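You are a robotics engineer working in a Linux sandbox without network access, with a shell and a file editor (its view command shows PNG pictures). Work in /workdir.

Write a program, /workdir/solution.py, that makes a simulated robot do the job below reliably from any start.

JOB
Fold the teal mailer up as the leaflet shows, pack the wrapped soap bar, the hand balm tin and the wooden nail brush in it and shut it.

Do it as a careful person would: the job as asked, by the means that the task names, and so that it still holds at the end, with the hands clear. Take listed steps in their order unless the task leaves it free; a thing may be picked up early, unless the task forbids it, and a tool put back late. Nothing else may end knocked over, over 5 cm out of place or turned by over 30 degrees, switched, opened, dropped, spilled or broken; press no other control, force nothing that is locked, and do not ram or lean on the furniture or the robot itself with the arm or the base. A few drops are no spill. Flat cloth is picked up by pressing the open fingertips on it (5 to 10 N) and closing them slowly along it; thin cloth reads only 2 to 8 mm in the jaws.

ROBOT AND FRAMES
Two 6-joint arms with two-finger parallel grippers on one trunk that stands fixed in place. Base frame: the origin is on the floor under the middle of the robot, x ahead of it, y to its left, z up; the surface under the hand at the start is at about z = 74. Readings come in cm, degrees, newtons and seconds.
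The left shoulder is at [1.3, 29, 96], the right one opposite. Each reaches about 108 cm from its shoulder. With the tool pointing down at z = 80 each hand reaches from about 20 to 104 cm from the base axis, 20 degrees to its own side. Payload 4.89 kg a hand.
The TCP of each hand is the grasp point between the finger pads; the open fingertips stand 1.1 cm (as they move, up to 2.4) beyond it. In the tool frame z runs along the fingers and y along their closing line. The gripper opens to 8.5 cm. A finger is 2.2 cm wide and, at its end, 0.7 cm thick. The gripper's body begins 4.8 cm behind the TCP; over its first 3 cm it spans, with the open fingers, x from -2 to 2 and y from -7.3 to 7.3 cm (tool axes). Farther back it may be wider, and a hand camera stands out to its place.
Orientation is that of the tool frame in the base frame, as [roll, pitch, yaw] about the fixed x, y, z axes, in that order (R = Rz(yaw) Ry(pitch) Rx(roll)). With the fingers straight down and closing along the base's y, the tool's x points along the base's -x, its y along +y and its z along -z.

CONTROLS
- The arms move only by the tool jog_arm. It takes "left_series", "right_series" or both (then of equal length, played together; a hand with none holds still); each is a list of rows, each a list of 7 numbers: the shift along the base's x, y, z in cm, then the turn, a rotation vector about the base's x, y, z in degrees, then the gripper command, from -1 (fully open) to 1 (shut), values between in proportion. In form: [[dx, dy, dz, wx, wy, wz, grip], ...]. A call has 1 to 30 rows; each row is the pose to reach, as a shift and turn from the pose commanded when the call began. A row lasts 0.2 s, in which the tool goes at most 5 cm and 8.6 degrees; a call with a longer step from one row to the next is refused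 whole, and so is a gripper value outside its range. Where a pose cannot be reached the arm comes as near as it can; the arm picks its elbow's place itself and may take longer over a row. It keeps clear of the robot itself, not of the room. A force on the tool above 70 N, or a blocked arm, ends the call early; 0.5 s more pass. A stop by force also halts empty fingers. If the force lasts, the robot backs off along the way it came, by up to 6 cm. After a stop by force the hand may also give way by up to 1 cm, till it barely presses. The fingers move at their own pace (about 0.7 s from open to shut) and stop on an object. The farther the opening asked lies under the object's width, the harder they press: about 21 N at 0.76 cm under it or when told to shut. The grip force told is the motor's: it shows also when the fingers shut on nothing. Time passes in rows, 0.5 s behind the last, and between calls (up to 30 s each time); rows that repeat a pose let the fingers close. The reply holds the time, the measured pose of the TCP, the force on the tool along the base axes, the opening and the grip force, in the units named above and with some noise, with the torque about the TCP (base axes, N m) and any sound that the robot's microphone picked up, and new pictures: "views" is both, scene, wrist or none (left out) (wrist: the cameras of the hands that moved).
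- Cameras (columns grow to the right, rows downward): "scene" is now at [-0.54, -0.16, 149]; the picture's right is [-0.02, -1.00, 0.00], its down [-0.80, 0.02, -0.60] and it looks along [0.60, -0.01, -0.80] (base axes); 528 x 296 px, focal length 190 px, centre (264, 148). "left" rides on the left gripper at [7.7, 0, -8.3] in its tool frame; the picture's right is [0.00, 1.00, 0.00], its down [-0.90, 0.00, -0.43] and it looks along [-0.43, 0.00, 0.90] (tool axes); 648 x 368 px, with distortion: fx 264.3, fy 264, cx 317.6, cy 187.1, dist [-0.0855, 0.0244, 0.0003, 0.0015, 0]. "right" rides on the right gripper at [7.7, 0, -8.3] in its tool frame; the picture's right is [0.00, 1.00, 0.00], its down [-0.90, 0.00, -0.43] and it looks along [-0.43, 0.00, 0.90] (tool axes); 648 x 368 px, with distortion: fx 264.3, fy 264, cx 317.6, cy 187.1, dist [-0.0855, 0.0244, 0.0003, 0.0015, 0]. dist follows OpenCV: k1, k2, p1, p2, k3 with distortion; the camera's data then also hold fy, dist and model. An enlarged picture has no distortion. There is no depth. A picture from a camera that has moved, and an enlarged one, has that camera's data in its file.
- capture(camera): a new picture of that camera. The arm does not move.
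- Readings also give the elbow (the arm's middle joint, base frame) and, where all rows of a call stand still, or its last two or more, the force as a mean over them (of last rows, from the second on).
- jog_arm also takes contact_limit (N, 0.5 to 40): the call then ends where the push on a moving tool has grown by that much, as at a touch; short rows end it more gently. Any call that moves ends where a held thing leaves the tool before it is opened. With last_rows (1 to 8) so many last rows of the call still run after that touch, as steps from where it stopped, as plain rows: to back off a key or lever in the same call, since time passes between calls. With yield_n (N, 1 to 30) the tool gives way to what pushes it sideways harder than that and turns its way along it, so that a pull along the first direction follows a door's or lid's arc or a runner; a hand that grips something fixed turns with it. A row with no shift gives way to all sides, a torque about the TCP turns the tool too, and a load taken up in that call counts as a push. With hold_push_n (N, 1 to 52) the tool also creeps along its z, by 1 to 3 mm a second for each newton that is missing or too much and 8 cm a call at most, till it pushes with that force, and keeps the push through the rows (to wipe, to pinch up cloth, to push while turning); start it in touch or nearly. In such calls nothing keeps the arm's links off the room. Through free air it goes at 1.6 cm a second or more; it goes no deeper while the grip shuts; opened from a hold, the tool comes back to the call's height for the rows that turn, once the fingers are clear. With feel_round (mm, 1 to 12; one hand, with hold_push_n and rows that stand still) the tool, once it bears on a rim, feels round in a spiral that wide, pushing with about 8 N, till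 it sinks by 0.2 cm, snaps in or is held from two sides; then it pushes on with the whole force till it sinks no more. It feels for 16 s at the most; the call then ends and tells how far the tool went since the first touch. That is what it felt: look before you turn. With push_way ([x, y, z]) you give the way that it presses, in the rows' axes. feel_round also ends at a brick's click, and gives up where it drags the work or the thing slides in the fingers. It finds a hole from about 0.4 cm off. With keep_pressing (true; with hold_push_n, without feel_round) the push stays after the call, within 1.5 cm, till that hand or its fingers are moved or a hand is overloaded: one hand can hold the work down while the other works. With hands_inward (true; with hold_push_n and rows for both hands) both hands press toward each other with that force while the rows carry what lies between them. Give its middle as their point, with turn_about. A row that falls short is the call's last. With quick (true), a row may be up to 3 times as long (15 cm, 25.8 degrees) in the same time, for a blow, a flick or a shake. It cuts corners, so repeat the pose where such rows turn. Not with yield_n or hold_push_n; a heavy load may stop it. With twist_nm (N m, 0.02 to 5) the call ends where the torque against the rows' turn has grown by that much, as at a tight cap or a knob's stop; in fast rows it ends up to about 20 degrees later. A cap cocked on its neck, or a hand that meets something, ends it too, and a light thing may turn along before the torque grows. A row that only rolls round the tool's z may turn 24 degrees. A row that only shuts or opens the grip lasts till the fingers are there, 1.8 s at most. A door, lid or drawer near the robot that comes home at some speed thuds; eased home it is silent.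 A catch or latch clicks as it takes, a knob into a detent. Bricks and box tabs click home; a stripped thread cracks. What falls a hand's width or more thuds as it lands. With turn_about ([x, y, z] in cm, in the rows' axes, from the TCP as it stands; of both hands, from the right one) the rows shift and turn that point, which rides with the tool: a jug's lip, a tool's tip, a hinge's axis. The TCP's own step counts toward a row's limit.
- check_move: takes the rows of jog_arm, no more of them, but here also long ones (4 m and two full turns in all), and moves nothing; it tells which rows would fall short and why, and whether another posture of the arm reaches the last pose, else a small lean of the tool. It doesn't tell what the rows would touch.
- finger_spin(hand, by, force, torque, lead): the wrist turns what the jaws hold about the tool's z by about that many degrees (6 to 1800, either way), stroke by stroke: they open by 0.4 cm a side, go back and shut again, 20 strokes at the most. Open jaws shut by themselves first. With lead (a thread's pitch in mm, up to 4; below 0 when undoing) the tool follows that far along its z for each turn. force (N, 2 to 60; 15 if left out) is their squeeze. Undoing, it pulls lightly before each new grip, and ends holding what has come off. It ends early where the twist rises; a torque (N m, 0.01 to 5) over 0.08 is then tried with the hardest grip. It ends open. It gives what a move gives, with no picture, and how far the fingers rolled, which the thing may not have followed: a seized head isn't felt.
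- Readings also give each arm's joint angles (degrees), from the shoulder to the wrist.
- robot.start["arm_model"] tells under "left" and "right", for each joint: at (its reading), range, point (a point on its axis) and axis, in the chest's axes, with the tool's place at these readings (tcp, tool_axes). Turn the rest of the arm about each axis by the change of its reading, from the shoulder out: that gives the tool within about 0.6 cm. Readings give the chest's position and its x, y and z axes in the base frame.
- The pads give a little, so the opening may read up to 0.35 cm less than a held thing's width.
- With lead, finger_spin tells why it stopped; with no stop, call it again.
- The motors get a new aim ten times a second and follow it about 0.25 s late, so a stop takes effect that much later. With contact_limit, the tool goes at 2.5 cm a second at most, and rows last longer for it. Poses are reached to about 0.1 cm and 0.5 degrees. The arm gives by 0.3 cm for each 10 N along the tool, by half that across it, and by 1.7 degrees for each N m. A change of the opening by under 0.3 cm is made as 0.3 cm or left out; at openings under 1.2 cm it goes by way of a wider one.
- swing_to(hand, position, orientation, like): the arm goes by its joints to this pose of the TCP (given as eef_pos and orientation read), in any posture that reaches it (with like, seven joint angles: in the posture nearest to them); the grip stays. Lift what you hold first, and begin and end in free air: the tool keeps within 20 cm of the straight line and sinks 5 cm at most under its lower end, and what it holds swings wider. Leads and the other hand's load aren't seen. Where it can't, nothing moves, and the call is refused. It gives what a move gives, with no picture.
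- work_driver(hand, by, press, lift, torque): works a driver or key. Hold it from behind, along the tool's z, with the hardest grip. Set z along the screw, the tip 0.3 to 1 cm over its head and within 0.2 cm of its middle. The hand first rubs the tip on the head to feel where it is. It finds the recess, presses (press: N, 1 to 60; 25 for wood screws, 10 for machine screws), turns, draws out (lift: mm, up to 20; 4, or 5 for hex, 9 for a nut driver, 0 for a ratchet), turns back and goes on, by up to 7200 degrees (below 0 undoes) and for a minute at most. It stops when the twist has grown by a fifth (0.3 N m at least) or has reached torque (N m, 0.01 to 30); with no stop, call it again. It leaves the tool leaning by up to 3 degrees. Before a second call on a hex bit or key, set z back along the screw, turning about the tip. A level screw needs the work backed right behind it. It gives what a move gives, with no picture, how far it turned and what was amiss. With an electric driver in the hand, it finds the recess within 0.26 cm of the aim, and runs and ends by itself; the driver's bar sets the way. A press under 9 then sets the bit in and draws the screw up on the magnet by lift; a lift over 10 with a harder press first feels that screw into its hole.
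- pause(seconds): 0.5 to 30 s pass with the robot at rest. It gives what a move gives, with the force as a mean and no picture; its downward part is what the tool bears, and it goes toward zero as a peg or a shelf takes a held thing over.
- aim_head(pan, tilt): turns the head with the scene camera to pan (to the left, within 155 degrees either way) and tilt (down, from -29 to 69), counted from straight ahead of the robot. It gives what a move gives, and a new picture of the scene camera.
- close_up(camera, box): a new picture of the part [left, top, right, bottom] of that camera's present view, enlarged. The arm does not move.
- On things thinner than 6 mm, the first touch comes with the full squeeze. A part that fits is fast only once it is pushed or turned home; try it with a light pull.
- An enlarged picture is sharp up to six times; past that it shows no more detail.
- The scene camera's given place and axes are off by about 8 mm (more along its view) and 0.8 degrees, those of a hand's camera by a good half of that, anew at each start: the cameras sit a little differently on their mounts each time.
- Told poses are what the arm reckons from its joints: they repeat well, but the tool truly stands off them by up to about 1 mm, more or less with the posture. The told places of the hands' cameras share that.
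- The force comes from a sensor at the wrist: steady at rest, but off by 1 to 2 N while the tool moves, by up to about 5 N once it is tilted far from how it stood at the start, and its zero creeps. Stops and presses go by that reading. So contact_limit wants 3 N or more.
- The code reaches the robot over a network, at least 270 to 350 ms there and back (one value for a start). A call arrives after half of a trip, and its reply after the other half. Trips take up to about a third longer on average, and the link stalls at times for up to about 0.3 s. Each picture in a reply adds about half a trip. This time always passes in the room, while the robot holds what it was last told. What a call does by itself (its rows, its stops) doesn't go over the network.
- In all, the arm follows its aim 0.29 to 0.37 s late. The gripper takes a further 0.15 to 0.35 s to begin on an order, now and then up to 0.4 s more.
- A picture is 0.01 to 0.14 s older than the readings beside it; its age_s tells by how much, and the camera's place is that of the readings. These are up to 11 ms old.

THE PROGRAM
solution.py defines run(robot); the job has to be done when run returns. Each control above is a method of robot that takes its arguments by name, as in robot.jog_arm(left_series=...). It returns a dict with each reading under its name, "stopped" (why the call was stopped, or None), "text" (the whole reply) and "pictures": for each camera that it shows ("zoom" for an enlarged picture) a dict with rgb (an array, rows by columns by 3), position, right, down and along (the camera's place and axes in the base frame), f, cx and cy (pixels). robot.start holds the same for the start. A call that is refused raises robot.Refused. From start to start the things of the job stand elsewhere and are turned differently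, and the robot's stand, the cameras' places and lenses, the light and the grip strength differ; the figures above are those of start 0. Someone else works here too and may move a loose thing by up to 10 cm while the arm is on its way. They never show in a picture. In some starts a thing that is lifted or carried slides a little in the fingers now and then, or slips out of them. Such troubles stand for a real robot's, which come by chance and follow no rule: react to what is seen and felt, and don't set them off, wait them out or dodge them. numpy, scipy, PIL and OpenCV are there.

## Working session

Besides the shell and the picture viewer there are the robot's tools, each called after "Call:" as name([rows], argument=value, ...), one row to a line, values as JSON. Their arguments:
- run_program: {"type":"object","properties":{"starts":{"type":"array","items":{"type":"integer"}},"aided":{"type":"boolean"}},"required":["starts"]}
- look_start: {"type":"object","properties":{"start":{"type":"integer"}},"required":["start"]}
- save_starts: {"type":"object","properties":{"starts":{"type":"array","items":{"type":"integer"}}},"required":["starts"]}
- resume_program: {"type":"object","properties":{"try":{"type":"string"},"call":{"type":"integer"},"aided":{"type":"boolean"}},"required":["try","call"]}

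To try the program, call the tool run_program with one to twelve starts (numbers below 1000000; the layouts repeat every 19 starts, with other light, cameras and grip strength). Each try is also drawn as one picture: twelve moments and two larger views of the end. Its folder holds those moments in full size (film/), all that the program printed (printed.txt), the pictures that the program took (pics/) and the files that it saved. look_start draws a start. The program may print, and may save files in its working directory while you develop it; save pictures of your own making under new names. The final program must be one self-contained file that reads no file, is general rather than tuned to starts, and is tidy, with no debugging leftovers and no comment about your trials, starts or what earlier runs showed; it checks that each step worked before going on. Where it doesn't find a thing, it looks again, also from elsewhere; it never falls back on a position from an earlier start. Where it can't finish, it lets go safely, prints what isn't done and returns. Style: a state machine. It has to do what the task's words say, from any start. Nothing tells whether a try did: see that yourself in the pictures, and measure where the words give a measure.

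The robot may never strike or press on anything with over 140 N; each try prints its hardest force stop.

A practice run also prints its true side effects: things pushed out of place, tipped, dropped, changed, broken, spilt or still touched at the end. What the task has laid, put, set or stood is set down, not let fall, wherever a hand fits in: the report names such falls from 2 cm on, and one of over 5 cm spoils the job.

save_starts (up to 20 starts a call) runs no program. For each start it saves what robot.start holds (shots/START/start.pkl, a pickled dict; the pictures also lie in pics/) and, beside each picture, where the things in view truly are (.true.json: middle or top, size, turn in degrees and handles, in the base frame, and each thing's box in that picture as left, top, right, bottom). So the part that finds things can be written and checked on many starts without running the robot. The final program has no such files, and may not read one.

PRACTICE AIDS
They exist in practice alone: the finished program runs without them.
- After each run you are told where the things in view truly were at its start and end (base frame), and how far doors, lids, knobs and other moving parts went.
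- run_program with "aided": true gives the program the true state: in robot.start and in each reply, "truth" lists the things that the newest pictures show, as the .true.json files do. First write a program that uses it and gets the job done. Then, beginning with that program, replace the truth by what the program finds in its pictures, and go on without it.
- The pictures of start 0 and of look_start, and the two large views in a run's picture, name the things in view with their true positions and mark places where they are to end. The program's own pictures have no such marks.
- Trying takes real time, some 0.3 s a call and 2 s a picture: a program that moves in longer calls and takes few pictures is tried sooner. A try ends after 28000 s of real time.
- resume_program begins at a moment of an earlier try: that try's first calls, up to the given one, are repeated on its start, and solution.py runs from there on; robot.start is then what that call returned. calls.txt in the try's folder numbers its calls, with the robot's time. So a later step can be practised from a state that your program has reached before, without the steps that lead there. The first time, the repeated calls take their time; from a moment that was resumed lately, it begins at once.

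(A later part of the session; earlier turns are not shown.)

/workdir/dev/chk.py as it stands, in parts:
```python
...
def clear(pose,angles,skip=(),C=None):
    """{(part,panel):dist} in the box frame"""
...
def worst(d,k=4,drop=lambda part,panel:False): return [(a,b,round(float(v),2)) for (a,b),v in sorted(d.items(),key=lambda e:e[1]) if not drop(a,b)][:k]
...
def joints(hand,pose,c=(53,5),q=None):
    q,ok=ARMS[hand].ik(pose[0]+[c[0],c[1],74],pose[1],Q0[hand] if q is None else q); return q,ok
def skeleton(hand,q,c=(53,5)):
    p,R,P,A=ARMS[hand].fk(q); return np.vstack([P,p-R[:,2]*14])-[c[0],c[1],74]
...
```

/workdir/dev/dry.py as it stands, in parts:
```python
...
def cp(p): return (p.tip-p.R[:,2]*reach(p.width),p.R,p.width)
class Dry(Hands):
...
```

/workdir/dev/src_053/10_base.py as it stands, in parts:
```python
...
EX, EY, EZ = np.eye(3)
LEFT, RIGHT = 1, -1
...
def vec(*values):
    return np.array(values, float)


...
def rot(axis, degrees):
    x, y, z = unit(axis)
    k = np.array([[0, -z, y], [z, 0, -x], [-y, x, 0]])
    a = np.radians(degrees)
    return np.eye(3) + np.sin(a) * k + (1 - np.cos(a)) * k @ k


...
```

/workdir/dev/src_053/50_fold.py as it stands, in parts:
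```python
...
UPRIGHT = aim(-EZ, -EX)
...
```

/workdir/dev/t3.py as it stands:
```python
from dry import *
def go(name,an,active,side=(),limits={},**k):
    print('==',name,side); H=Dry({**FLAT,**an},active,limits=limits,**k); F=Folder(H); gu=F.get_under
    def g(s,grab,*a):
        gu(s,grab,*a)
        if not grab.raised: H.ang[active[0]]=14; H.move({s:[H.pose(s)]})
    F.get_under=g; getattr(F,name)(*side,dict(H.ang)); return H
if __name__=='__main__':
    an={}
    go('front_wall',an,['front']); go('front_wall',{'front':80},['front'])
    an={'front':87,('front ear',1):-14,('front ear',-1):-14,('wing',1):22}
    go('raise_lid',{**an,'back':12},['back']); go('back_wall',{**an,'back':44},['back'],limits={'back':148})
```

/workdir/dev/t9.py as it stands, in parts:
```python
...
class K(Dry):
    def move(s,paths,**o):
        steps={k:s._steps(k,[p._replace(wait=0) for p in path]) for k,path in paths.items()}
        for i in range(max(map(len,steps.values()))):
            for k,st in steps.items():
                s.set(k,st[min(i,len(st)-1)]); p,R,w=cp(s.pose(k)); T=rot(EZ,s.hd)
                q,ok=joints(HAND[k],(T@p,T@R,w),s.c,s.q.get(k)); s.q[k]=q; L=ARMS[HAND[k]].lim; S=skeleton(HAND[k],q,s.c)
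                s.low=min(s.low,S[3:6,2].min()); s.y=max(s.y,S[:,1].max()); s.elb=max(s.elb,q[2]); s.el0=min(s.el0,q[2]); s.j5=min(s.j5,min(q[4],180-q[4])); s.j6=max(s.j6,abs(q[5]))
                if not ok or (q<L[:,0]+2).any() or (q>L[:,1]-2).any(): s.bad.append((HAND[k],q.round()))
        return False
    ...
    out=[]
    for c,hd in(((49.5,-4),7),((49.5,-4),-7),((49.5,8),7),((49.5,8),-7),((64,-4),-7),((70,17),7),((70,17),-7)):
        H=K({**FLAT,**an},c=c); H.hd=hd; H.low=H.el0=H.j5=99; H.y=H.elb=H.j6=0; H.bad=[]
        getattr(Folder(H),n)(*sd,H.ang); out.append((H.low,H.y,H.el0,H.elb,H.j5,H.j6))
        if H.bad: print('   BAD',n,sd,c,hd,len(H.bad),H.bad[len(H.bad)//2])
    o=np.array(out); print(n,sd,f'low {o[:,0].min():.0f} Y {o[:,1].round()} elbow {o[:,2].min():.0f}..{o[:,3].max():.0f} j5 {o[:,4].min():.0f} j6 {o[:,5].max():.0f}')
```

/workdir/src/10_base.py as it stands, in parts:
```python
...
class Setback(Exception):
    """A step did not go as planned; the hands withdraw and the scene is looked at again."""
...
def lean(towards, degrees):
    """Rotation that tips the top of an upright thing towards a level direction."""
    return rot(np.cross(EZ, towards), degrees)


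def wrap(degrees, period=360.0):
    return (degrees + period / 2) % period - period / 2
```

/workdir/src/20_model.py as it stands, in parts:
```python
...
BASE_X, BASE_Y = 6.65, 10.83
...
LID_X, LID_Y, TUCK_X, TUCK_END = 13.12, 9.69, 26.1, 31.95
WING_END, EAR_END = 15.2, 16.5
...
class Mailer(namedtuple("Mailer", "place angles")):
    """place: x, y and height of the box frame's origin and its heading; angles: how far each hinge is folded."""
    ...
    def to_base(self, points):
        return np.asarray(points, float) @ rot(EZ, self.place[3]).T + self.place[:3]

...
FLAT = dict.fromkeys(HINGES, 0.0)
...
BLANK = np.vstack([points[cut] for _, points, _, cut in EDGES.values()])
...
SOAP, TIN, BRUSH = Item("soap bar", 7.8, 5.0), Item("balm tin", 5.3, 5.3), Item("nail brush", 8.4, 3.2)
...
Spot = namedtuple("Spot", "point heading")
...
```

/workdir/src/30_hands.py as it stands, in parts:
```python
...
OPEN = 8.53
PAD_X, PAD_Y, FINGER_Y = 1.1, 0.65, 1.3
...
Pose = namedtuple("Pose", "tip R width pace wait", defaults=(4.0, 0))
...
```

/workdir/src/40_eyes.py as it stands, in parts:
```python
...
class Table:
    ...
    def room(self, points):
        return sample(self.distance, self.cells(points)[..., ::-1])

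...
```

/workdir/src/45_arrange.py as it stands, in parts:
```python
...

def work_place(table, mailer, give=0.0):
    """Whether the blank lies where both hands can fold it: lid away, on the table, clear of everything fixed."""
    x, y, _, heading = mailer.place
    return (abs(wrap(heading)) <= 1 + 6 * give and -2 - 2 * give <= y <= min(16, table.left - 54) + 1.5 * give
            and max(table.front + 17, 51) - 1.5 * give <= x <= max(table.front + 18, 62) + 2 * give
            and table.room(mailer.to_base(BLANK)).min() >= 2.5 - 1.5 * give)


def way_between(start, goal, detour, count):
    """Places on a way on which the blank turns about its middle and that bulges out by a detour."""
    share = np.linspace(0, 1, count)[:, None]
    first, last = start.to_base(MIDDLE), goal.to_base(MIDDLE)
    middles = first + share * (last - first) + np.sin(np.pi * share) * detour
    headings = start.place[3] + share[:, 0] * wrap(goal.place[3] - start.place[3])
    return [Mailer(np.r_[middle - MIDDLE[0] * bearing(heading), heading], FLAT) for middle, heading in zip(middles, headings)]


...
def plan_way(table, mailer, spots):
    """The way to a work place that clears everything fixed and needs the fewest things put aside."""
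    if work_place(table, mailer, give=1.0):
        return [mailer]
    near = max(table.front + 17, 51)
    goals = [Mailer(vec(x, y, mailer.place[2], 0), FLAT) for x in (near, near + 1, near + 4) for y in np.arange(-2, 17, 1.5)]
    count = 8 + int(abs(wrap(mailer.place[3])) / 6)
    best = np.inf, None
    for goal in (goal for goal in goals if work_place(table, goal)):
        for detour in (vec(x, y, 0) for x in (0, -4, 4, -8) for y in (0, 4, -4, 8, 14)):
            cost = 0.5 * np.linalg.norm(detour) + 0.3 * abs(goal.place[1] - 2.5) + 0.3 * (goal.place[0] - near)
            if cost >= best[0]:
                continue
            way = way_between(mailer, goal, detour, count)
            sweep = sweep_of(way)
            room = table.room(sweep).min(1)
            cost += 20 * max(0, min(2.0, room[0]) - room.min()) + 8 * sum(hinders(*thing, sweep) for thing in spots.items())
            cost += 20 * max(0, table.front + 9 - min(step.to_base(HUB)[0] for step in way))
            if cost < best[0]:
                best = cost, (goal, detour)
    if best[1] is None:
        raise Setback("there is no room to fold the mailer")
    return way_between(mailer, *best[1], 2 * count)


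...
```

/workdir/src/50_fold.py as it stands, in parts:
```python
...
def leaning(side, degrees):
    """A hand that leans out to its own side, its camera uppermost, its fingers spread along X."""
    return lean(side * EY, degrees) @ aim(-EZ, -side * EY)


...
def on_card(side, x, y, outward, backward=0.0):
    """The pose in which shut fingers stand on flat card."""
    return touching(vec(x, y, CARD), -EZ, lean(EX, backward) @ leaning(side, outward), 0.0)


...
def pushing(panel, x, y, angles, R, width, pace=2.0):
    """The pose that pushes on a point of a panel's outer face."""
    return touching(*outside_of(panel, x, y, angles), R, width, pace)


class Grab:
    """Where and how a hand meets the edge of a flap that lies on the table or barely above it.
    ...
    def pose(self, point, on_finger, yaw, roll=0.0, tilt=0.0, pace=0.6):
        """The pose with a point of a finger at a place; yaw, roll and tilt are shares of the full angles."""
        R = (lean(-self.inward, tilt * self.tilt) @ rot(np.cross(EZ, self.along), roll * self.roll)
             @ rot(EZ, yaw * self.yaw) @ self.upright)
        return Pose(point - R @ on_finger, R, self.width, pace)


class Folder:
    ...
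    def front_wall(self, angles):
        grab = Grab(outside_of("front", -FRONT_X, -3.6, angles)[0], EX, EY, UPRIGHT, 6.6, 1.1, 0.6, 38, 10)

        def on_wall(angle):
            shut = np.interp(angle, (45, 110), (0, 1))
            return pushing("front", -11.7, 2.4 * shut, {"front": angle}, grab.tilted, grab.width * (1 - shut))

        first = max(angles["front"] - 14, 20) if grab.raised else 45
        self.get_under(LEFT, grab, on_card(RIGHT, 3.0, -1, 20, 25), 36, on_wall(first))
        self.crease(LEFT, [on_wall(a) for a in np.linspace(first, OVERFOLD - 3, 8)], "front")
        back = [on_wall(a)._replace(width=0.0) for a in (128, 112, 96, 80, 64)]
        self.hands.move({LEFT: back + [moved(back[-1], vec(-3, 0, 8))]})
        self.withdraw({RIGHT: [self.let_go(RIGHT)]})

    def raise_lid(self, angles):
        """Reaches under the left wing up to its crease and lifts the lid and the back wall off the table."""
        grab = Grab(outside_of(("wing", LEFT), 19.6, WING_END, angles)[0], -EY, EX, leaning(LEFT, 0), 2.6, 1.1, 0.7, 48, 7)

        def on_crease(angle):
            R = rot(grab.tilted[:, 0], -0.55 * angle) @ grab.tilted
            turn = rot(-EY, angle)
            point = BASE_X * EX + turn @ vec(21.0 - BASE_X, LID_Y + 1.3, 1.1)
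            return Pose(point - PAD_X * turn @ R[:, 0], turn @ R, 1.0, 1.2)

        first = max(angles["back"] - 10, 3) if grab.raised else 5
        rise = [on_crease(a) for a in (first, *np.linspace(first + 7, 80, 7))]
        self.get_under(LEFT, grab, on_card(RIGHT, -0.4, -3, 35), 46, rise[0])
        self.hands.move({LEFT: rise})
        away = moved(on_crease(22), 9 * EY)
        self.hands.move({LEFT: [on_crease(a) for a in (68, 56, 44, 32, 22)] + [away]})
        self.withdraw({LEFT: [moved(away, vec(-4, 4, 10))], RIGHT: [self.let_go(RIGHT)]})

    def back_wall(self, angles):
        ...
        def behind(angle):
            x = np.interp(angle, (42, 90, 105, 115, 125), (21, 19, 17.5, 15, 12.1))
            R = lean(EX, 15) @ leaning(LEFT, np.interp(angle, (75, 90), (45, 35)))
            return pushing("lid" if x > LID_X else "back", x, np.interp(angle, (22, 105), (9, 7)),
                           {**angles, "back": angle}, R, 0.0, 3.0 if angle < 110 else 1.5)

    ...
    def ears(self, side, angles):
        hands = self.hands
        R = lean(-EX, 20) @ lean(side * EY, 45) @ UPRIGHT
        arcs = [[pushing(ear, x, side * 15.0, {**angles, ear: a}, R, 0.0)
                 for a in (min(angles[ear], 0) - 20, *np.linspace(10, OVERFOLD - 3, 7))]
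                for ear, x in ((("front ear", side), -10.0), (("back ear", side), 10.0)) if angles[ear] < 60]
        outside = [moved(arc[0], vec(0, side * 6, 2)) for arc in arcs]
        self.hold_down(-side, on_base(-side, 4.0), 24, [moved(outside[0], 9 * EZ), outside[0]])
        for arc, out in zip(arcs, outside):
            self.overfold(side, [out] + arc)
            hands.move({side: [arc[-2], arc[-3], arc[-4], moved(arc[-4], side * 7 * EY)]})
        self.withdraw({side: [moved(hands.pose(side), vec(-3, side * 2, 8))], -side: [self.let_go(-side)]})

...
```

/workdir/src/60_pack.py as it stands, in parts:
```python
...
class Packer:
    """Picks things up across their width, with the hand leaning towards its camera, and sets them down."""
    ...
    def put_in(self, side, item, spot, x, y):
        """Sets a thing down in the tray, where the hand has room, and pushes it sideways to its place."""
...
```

```bash
cd /workdir/dev; cat > t10.py <<'E'
from dry import *
grab = Grab(vec(19.6,15.2,0), -EY, EX, leaning(LEFT, 0), 2.6, 1.1, 0.7, 48, 7)
for k in (.55,.4,.25):
  print(k)
  for angle in (5,20,35,50,65,80):
    R = rot(grab.tilted[:, 0], -k * angle) @ grab.tilted; turn = rot(-EY, angle)
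    point = BASE_X * EX + turn @ vec(21.0 - BASE_X, LID_Y + 1.3, 1.1); p=Pose(point - PAD_X * turn @ R[:, 0], turn @ R, 1.0, 1.2)
    o=[]
    for c in((53,3),(64,0),(68,16)):
        q,ok=joints('left',cp(p),c); o.append((round(q[2]),round(q[4]),round(skeleton('left',q,c)[3:6,2].min())))
    an={**FLAT,'back':angle,('wing',1):22}
    print('  ',angle,p.tip,-p.R[:,2],o,worst(clear(cp(p),an),2,lambda a,b:a in('pad','backing')))
E
python3 t10.py
```

```text
0.55
   5 [20.92 11.73  1.53] [-0.01  0.74  0.67] [(92, 42, 13), (67, 42, 13), (56, 44, 13)] [('follower', ('wing', 1), -0.67), ('spring', ('wing', 1), 0.48)]
   20 [20.04 11.73  5.17] [-0.05  0.73  0.68] [(96, 43, 17), (71, 43, 17), (62, 44, 17)] [('follower', ('wing', 1), -0.73), ('spring', ('wing', 1), 0.15)]
   35 [18.24 11.73  8.46] [-0.09  0.7   0.71] [(101, 45, 20), (78, 45, 20), (70, 45, 20)] [('follower', ('wing', 1), -0.74), ('spring', ('wing', 1), -0.07)]
   50 [15.66 11.73 11.17] [-0.16  0.66  0.74] [(108, 48, 23), (86, 49, 23), (79, 47, 23)] [('follower', ('wing', 1), -0.75), ('spring', ('wing', 1), -0.14)]
   65 [12.46 11.73 13.12] [-0.25  0.6   0.76] [(116, 52, 26), (95, 53, 26), (90, 50, 26)] [('follower', ('wing', 1), -0.72), ('spring', ('wing', 1), 0.11)]
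   80 [ 8.86 11.73 14.18] [-0.35  0.53  0.77] [(124, 57, 27), (105, 59, 27), (102, 53, 27)] [('follower', ('wing', 1), -0.73), ('spring', ('wing', 1), -0.04)]
0.4
   5 [20.92 11.73  1.53] [-0.02  0.74  0.67] [(93, 42, 13), (68, 42, 13), (58, 43, 13)] [('follower', ('wing', 1), -0.71), ('spring', ('wing', 1), 0.5)]
   20 [20.04 11.73  5.17] [-0.1   0.74  0.67] [(98, 42, 16), (74, 42, 16), (66, 42, 16)] [('follower', ('wing', 1), -0.73), ('spring', ('wing', 1), 0.27)]
   35 [18.24 11.73  8.46] [-0.17  0.72  0.67] [(105, 43, 20), (82, 43, 20), (75, 42, 20)] [('follower', ('wing', 1), -0.74), ('spring', ('wing', 1), 0.06)]
   50 [15.66 11.73 11.17] [-0.26  0.7   0.67] [(113, 44, 22), (91, 45, 22), (86, 42, 22)] [('follower', ('wing', 1), -0.74), ('spring', ('wing', 1), -0.08)]
   65 [12.46 11.73 13.12] [-0.36  0.67  0.65] [(121, 46, 24), (101, 48, 24), (97, 42, 24)] [('follower', ('wing', 1), -0.71), ('spring', ('wing', 1), -0.18)]
   80 [ 8.86 11.73 14.18] [-0.47  0.63  0.62] [(130, 49, 25), (111, 51, 25), (108, 43, 25)] [('follower', ('wing', 1), -0.74), ('spring', ('wing', 1), -0.02)]
0.25
   5 [20.92 11.73  1.53] [-0.04  0.74  0.67] [(93, 42, 13), (69, 42, 13), (59, 43, 13)] [('follower', ('wing', 1), -0.75), ('spring', ('wing', 1), 0.53)]
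   20 [20.04 11.73  5.17] [-0.15  0.74  0.66] [(101, 41, 16), (77, 42, 16), (69, 41, 16)] [('follower', ('wing', 1), -0.75), ('spring', ('wing', 1), 0.39)]
   35 [18.24 11.73  8.46] [-0.25  0.73  0.63] [(109, 41, 19), (86, 42, 19), (80, 39, 19)] [('follower', ('wing', 1), -0.72), ('spring', ('wing', 1), 0.25)]
   50 [15.66 11.73 11.17] [-0.36  0.73  0.59] [(117, 41, 21), (96, 42, 21), (91, 37, 21)] [('follower', ('wing', 1), -0.73), ('spring', ('wing', 1), 0.12)]
   65 [12.46 11.73 13.12] [-0.46  0.71  0.53] [(125, 41, 21), (105, 43, 21), (102, 35, 22)] [('follower', ('wing', 1), -0.75), ('spring', ('wing', 1), 0.03)]
   80 [ 8.86 11.73 14.18] [-0.56  0.7   0.45] [(133, 41, 19), (113, 44, 18), (111, 33, 20)] [('follower', ('wing', 1), -0.68), ('spring', ('wing', 1), -0.05)]
```

```bash
cd /workdir/dev; sed -i 's/s.bad.append((HAND\[k\],q.round()))/s.bad.append((HAND[k],q.round(),s.pose(k).tip,-R[:,2]))/; s/H.bad\[len(H.bad)\/\/2\]/*H.bad[0]/; s/q,ok=joints(HAND\[k\],(T@p,T@R,w),s.c,s.q.get(k))/q,ok=joints(HAND[k],(T@p,T@R,w),s.c,s.q.get(k) if k in s.q and s.q[k][2]>25 else None)/' t9.py; sed -i 's/((49.5,-4),7),((49.5,-4),-7),((49.5,8),7),((49.5,8),-7),((64,-4),-7),((70,17),7),((70,17),-7)/((50.5,-4),5),((50.5,-4),-5),((50.5,8),5),((50.5,8),-5),((65,-3),-5),((69,17),5),((69,17),-5)/' t9.py; python3 t9.py | head -14
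```

```text
   BAD front_wall () (69, 17) 5 18 right [22. 76.  3. 61. 72. 86.] [ 4.13 -9.1  12.45] [ 0.37 -0.21  0.9 ]
front_wall () low 14 Y [47. 46. 37. 38. 45. 36. 37.] elbow -14..149 j5 57 j6 121
   BAD raise_lid () (65, -3) -5 9 left [ 11.  80.  10.  73.  88. 103.] [21.01 16.72  0.69] [0.31 0.   0.95]
   BAD raise_lid () (69, 17) -5 10 left [-2. 81.  8. 72. 92. 91.] [21.01 16.72  0.69] [0.31 0.   0.95]
raise_lid () low 12 Y [55. 54. 53. 51. 54. 53. 51.] elbow -12..134 j5 42 j6 124
   BAD back_wall () (69, 17) -5 4 left [-16.  89.  -6.  51.  53.  65.] [20.2  20.78  4.53] [0.18 0.71 0.68]
back_wall () low 14 Y [56. 54. 53. 51. 54. 53. 51.] elbow -12..138 j5 43 j6 110
   BAD ears (1,) (50.5, -4) 5 10 left [-12.  16. 162. 191.  43. -10.] [-9.64 20.39  8.3 ] [-0.24  0.71  0.66]
   BAD ears (1,) (50.5, 8) 5 13 left [-40.   5. 163. 150.  44. -51.] [-9.64 20.39  5.3 ] [-0.24  0.71  0.66]
ears (1,) low 14 Y [51. 51. 47. 48. 51. 47. 47.] elbow 63..164 j5 42 j6 80
   BAD ears (-1,) (50.5, -4) -5 14 right [-32.  -2. 163. 152.  42. -39.] [ -9.64 -20.39   8.3 ] [-0.24 -0.71  0.66]
ears (-1,) low 14 Y [46. 46. 37. 38. 45. 36. 37.] elbow 78..164 j5 42 j6 96
side_wall (1,) low 12 Y [56. 57. 52. 54. 58. 53. 55.] elbow 62..141 j5 42 j6 107
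side_wall (-1,) low 12 Y [46. 46. 37. 38. 45. 36. 37.] elbow 72..141 j5 42 j6 118
```

```bash
cd /workdir; python3 - <<'E'
def sub(fn,a,b,n=1):
    s=open(fn).read(); assert s.count(a)>=1,(fn,a); open(fn,'w').write(s.replace(a,b) if n==0 else s.replace(a,b,n))
s=open('src/45_arrange.py').read()
a=s.index('def work_place'); b=s.index('def way_between')
s=s[:a]+'''def shortfall(table, mailer):
    """By how much the blank misses a place where both hands can fold it: well on the table, clear of all that is fixed."""
    x, y = mailer.place[:2]
    misses = (max(table.front + 17, 51.5) - x, x - max(table.front + 17, 62), -2.5 - y, y - min(16, table.left - 54),
              2.5 - table.room(mailer.to_base(BLANK)).min())
    return sum(max(0, miss) for miss in misses)


'''+s[b:]
open('src/45_arrange.py','w').write(s)
sub('src/45_arrange.py','''    if work_place(table, mailer, give=1.0):
        return [mailer]
    near = max(table.front + 17, 51)
    goals = [Mailer(vec(x, y, mailer.place[2], 0), FLAT) for x in (near, near + 1, near + 4) for y in np.arange(-2, 17, 1.5)]
''','''    near = max(table.front + 17, 51.5)
    goals = [Mailer(vec(x, y, mailer.place[2], 0), FLAT) for x in (near, near + 1, near + 4) for y in np.arange(-2, 17, 1.5)]
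    least = min(shortfall(table, goal) for goal in goals)
    if least > 5:
        raise Setback("there is no room to fold the mailer")
    if abs(wrap(mailer.place[3])) < 5.5 and shortfall(table, mailer) < least + 1.3:
        return [mailer]
''')
sub('src/45_arrange.py','if work_place(table, goal)):','if shortfall(table, goal) < least + 0.3):')
sub('src/45_arrange.py','''    if best[1] is None:
        raise Setback("there is no room to fold the mailer")
''','')
sub('src/50_fold.py','on_card(RIGHT, 3.0, -1, 20, 25)','on_card(RIGHT, 3.0, -1, 20, 14)')
sub('src/50_fold.py','19.6, WING_END, angles)[0], -EY, EX,','22.8, WING_END, angles)[0], -EY, -EX,')
sub('src/50_fold.py','R = lean(EX, 15) @ leaning(LEFT, np','R = lean(EX, np.interp(angle, (35, 70), (3, 15))) @ leaning(LEFT, np')
sub('src/50_fold.py','''        R = lean(-EX, 20) @ lean(side * EY, 45) @ UPRIGHT
        arcs = [[pushing(ear, x, side * 15.0, {**angles, ear: a}, R, 0.0)
''','''        arcs = [[pushing(ear, x, side * 15.0, {**angles, ear: a}, lean(-EX, tilt) @ lean(side * EY, 45) @ UPRIGHT, 0.0)
''')
sub('src/50_fold.py','for ear, x in ((("front ear", side), -10.0), (("back ear", side), 10.0)) if','for ear, x, tilt in ((("front ear", side), -10.0, 11), (("back ear", side), 10.0, 20)) if')
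E
cd dev; python3 v3.py | cut -c1-120 | sed -n '1p;4p;6p;12p;19p'; python3 t9.py | head -9; cat > t11.py <<'E'
from t3 import *
an={'front':87,('front ear',1):-14,('front ear',-1):-14,('wing',1):22}
go('front_wall',{},['front'])
go('back_wall',{**an,'back':44},['back'],limits={'back':148})
an.update({'back':87,('back ear',1):-14,('back ear',-1):-14})
go('ears',an,[('front ear',1),('back ear',1)],(1,))
an={'front':89,'back':89,'lid':1,'tuck':70}
for s in(1,-1): an.update({('outer',s):90,('top',s):92,('inner',s):87,('front ear',s):90,('back ear',s):90,('wing',s):100})
for item,hand,sp,x,y in((SOAP,1,(-8,33,40),.4,5.8),(TIN,-1,(8,-28,0),-1.9,-5.7),(BRUSH,-1,(17,-23,-60),.4,0)):
    print(item.name); H=Dry({**FLAT,**an},[]); P=Packer(H,None); H.carrying=False
    def sight(side,item,spot):
        H.move({side:[Pose(spot.point+15*EZ,rot(EZ,spot.heading)@UPRIGHT,min(OPEN,item.width+3.2))]}); return spot
    P.sight=sight; H.opening=lambda k:item.width
    P.set_down=lambda side,item,pose:(H.move({side:[pose._replace(width=item.width)]}),H.move({side:[pose._replace(width=item.width+.6)]}))
    P.put_in(hand,item,Spot(vec(*sp[:2],0),sp[2]),x,y)
E
python3 t11.py
```

```text
0 3 [56.77 -5.79 74.   22.43] -> [52.5  1.  74.   0. ] 22 [('soap bar', array([45. , 34.5]))] 6.5 [0.13 0.02]
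3 3 [45.55 -2.46 74.   -4.91] -> [51.5 -2.  74.  -0. ] 16 [] 2.2 [0.02 0.  ]
5 3 [  67.22   -4.37   74.   -110.73] -> [57.5 -2.  74.  -0. ] 52 [] 2.9 [0.59 0.01]
11 3 [ 76.74  30.03  74.   -75.82] -> [67. 16. 74.  0.] 40 [] 2.9 [0.04 0.01]
18 3 [ 47.32  -4.13  74.   -21.72] -> [51.5  2.5 74.   0. ] 22 [('soap bar', array([43.5, 37.5]))] 2.7 [0.24 0.02]
front_wall () low 14 Y [47. 46. 37. 38. 45. 36. 37.] elbow 28..149 j5 57 j6 123
raise_lid () low 12 Y [55. 54. 53. 51. 54. 53. 51.] elbow 37..134 j5 40 j6 124
back_wall () low 14 Y [55. 54. 52. 51. 54. 52. 51.] elbow 32..138 j5 43 j6 110
ears (1,) low 14 Y [51. 51. 47. 48. 51. 47. 47.] elbow 63..159 j5 42 j6 80
ears (-1,) low 14 Y [46. 46. 37. 38. 45. 36. 37.] elbow 78..159 j5 42 j6 96
side_wall (1,) low 12 Y [56. 57. 52. 54. 58. 53. 55.] elbow 62..141 j5 42 j6 107
side_wall (-1,) low 12 Y [46. 46. 37. 38. 45. 36. 37.] elbow 72..141 j5 42 j6 118
roll_side (1,) low 14 Y [54. 56. 50. 53. 57. 52. 54.] elbow 62..148 j5 41 j6 79
roll_side (-1,) low 14 Y [46. 46. 37. 38. 45. 36. 37.] elbow 69..148 j5 41 j6 95
== front_wall ()
m1 f42 RL ARMS 21  | front=0(0) 
m2 f43 L ARMS 21  | front=0(0) 
m3 f46 L ARMS 21  | front=0(0) 
m4 f61 L ARMS 21  | front=0(0) 
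m5 f62 L  | front=32(32) follower backing pad 
m6 f78 L gap (4.9, 'pad', 'follower') ARMS 21  | front=134(134) follower pad 
m7 f96 L gap (5.32, 'pad', 'follower') ARMS 22  | front=76(134) 
m8 f99 R  | front=76(134) 
m9 f136 LR  | front=76(134) 
== back_wall ()
m1 f33 RL Y 64 R.pad/innerR=0.3 | back=44(44) 
m2 f75 L L.coupler/wingL=-0.1 L.coupler/lid=0.0 R.pad/innerR=0.1 L.coupler/tuck=0.2 | back=135(135) follower coupler backing pad 
m3 f108 L L.coupler/lid=0.0 L.coupler/wingL=0.0 R.pad/innerR=0.1 L.coupler/tuck=0.2 | back=77(135) 
m4 f111 R R.pad/innerR=0.9 | back=77(135) 
m5 f134 LR Y 64  | back=77(135) 
== ears (1,)
m1 f35 RL R.coupler/lid=1.0 | fearL=-14(0) bearL=-14(0) 
m2 f60 L L.spring/fearL=0.9 R.coupler/lid=1.0 | fearL=134(134) bearL=-14(0) follower backing pad 
m3 f74 L R.coupler/lid=1.0 L.spring/fearL=1.4 | fearL=76(134) bearL=-14(0) 
m4 f113 L L.xbox/wingL=-0.5 L.spring/fearL=0.1 R.coupler/lid=1.0 L.spring/bearL=1.4 | fearL=76(134) bearL=133(133) follower backing pad 
m5 f127 L L.xbox/wingL=-0.1 L.spring/fearL=0.1 R.coupler/lid=1.0 | fearL=76(134) bearL=75(133) 
m6 f130 R R.coupler/lid=1.0 | fearL=76(134) bearL=75(133) 
m7 f163 LR R.coupler/lid=1.2 | fearL=76(134) bearL=75(133) 
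soap bar
m1 f9 L  |  
m2 f22 L  |  
m3 f28 L  |  
m4 f29 L  |  
m5 f79 L L.pad/outerL=1.4 L.pad/topL=1.4 |  
m6 f92 L  |  
m7 f94 L L.coupler/topL=1.1 L.coupler/innerL=1.1 |  
m8 f95 L L.coupler/topL=0.9 L.coupler/innerL=0.9 L.coupler/fearL=1.3 |  
m9 f128 L L.coupler/topL=1.1 L.coupler/innerL=1.1 |  
m10 f158 L  |  
balm tin
m1 f15 R  |  
m2 f28 R  |  
m3 f34 R  |  
m4 f35 R  |  
m5 f84 R R.pad/front=1.4 |  
m6 f97 R R.spring/front=0.6 |  
m7 f99 R R.palm/front=-0.1 R.coupler/topR=1.0 R.coupler/innerR=1.0 R.coupler/fearR=1.4 |  
m8 f100 R R.palm/front=-0.1 R.coupler/topR=0.8 R.coupler/innerR=0.8 R.coupler/fearR=1.2 |  
m9 f132 R R.spring/front=0.1 R.coupler/topR=1.0 R.coupler/innerR=1.0 R.coupler/fearR=1.4 |  
m10 f163 R  |  
nail brush
m1 f24 R  |  
m2 f37 R  |  
m3 f43 R  |  
m4 f44 R  |  
m5 f109 R R.pad/outerR=1.4 R.pad/topR=1.4 |  
m6 f122 R  |  
m7 f124 R  |  
m8 f125 R  |  
m9 f141 R  |  
m10 f172 R  |  
```

```bash
cd /workdir && ls && ls src dev && wc -l src/*
```

```text
dev
pics
runs
shots
solution.py
src
start0
dev:
a.png
b.png
chk.py
colours.py
dry.py
e1.py
e2.py
e3.py
e4.py
e5.py
e6.py
e7.py
e8.py
e9.py
geo.py
kin.py
lay.py
lib0.py
m.png
mk.sh
mont.py
sheet.png
shim.py
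src_053
t1.py
t10.py
t11.py
t2.py
t3.py
t4.py
t5.py
t6.py
t7.py
t8.py
t9.py
tab.py
top.py
v1.py
v2.py
v3.py
x1.py
x2.py

src:
10_base.py
20_model.py
30_hands.py
40_eyes.py
45_arrange.py
50_fold.py
60_pack.py
70_job.py
   63 src/10_base.py
  123 src/20_model.py
  162 src/30_hands.py
  354 src/40_eyes.py
  104 src/45_arrange.py
  352 src/50_fold.py
  107 src/60_pack.py
  311 src/70_job.py
 1576 total
Run 050: wings (79,78), kink (38), fold_tuck (127->~73) all WORK; checkpoint 050_start12 call 204 = tuck done. shut_lid jammed at lid=24 (19..47 N, box dragged) - wing on rim? investigate.
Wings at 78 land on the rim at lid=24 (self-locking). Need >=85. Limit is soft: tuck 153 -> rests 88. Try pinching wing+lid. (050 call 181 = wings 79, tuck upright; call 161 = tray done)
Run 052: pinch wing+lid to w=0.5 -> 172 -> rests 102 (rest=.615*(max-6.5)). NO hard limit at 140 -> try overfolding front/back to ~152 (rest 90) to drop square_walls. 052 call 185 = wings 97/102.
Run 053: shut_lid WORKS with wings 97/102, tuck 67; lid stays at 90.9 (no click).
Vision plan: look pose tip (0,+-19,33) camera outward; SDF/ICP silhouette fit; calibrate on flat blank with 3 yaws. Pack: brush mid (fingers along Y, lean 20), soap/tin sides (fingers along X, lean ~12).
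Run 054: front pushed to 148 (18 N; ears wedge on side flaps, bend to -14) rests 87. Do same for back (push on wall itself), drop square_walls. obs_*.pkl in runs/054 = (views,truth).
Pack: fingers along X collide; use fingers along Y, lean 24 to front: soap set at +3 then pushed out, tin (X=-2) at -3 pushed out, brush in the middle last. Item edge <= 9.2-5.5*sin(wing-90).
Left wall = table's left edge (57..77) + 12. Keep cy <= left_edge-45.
```

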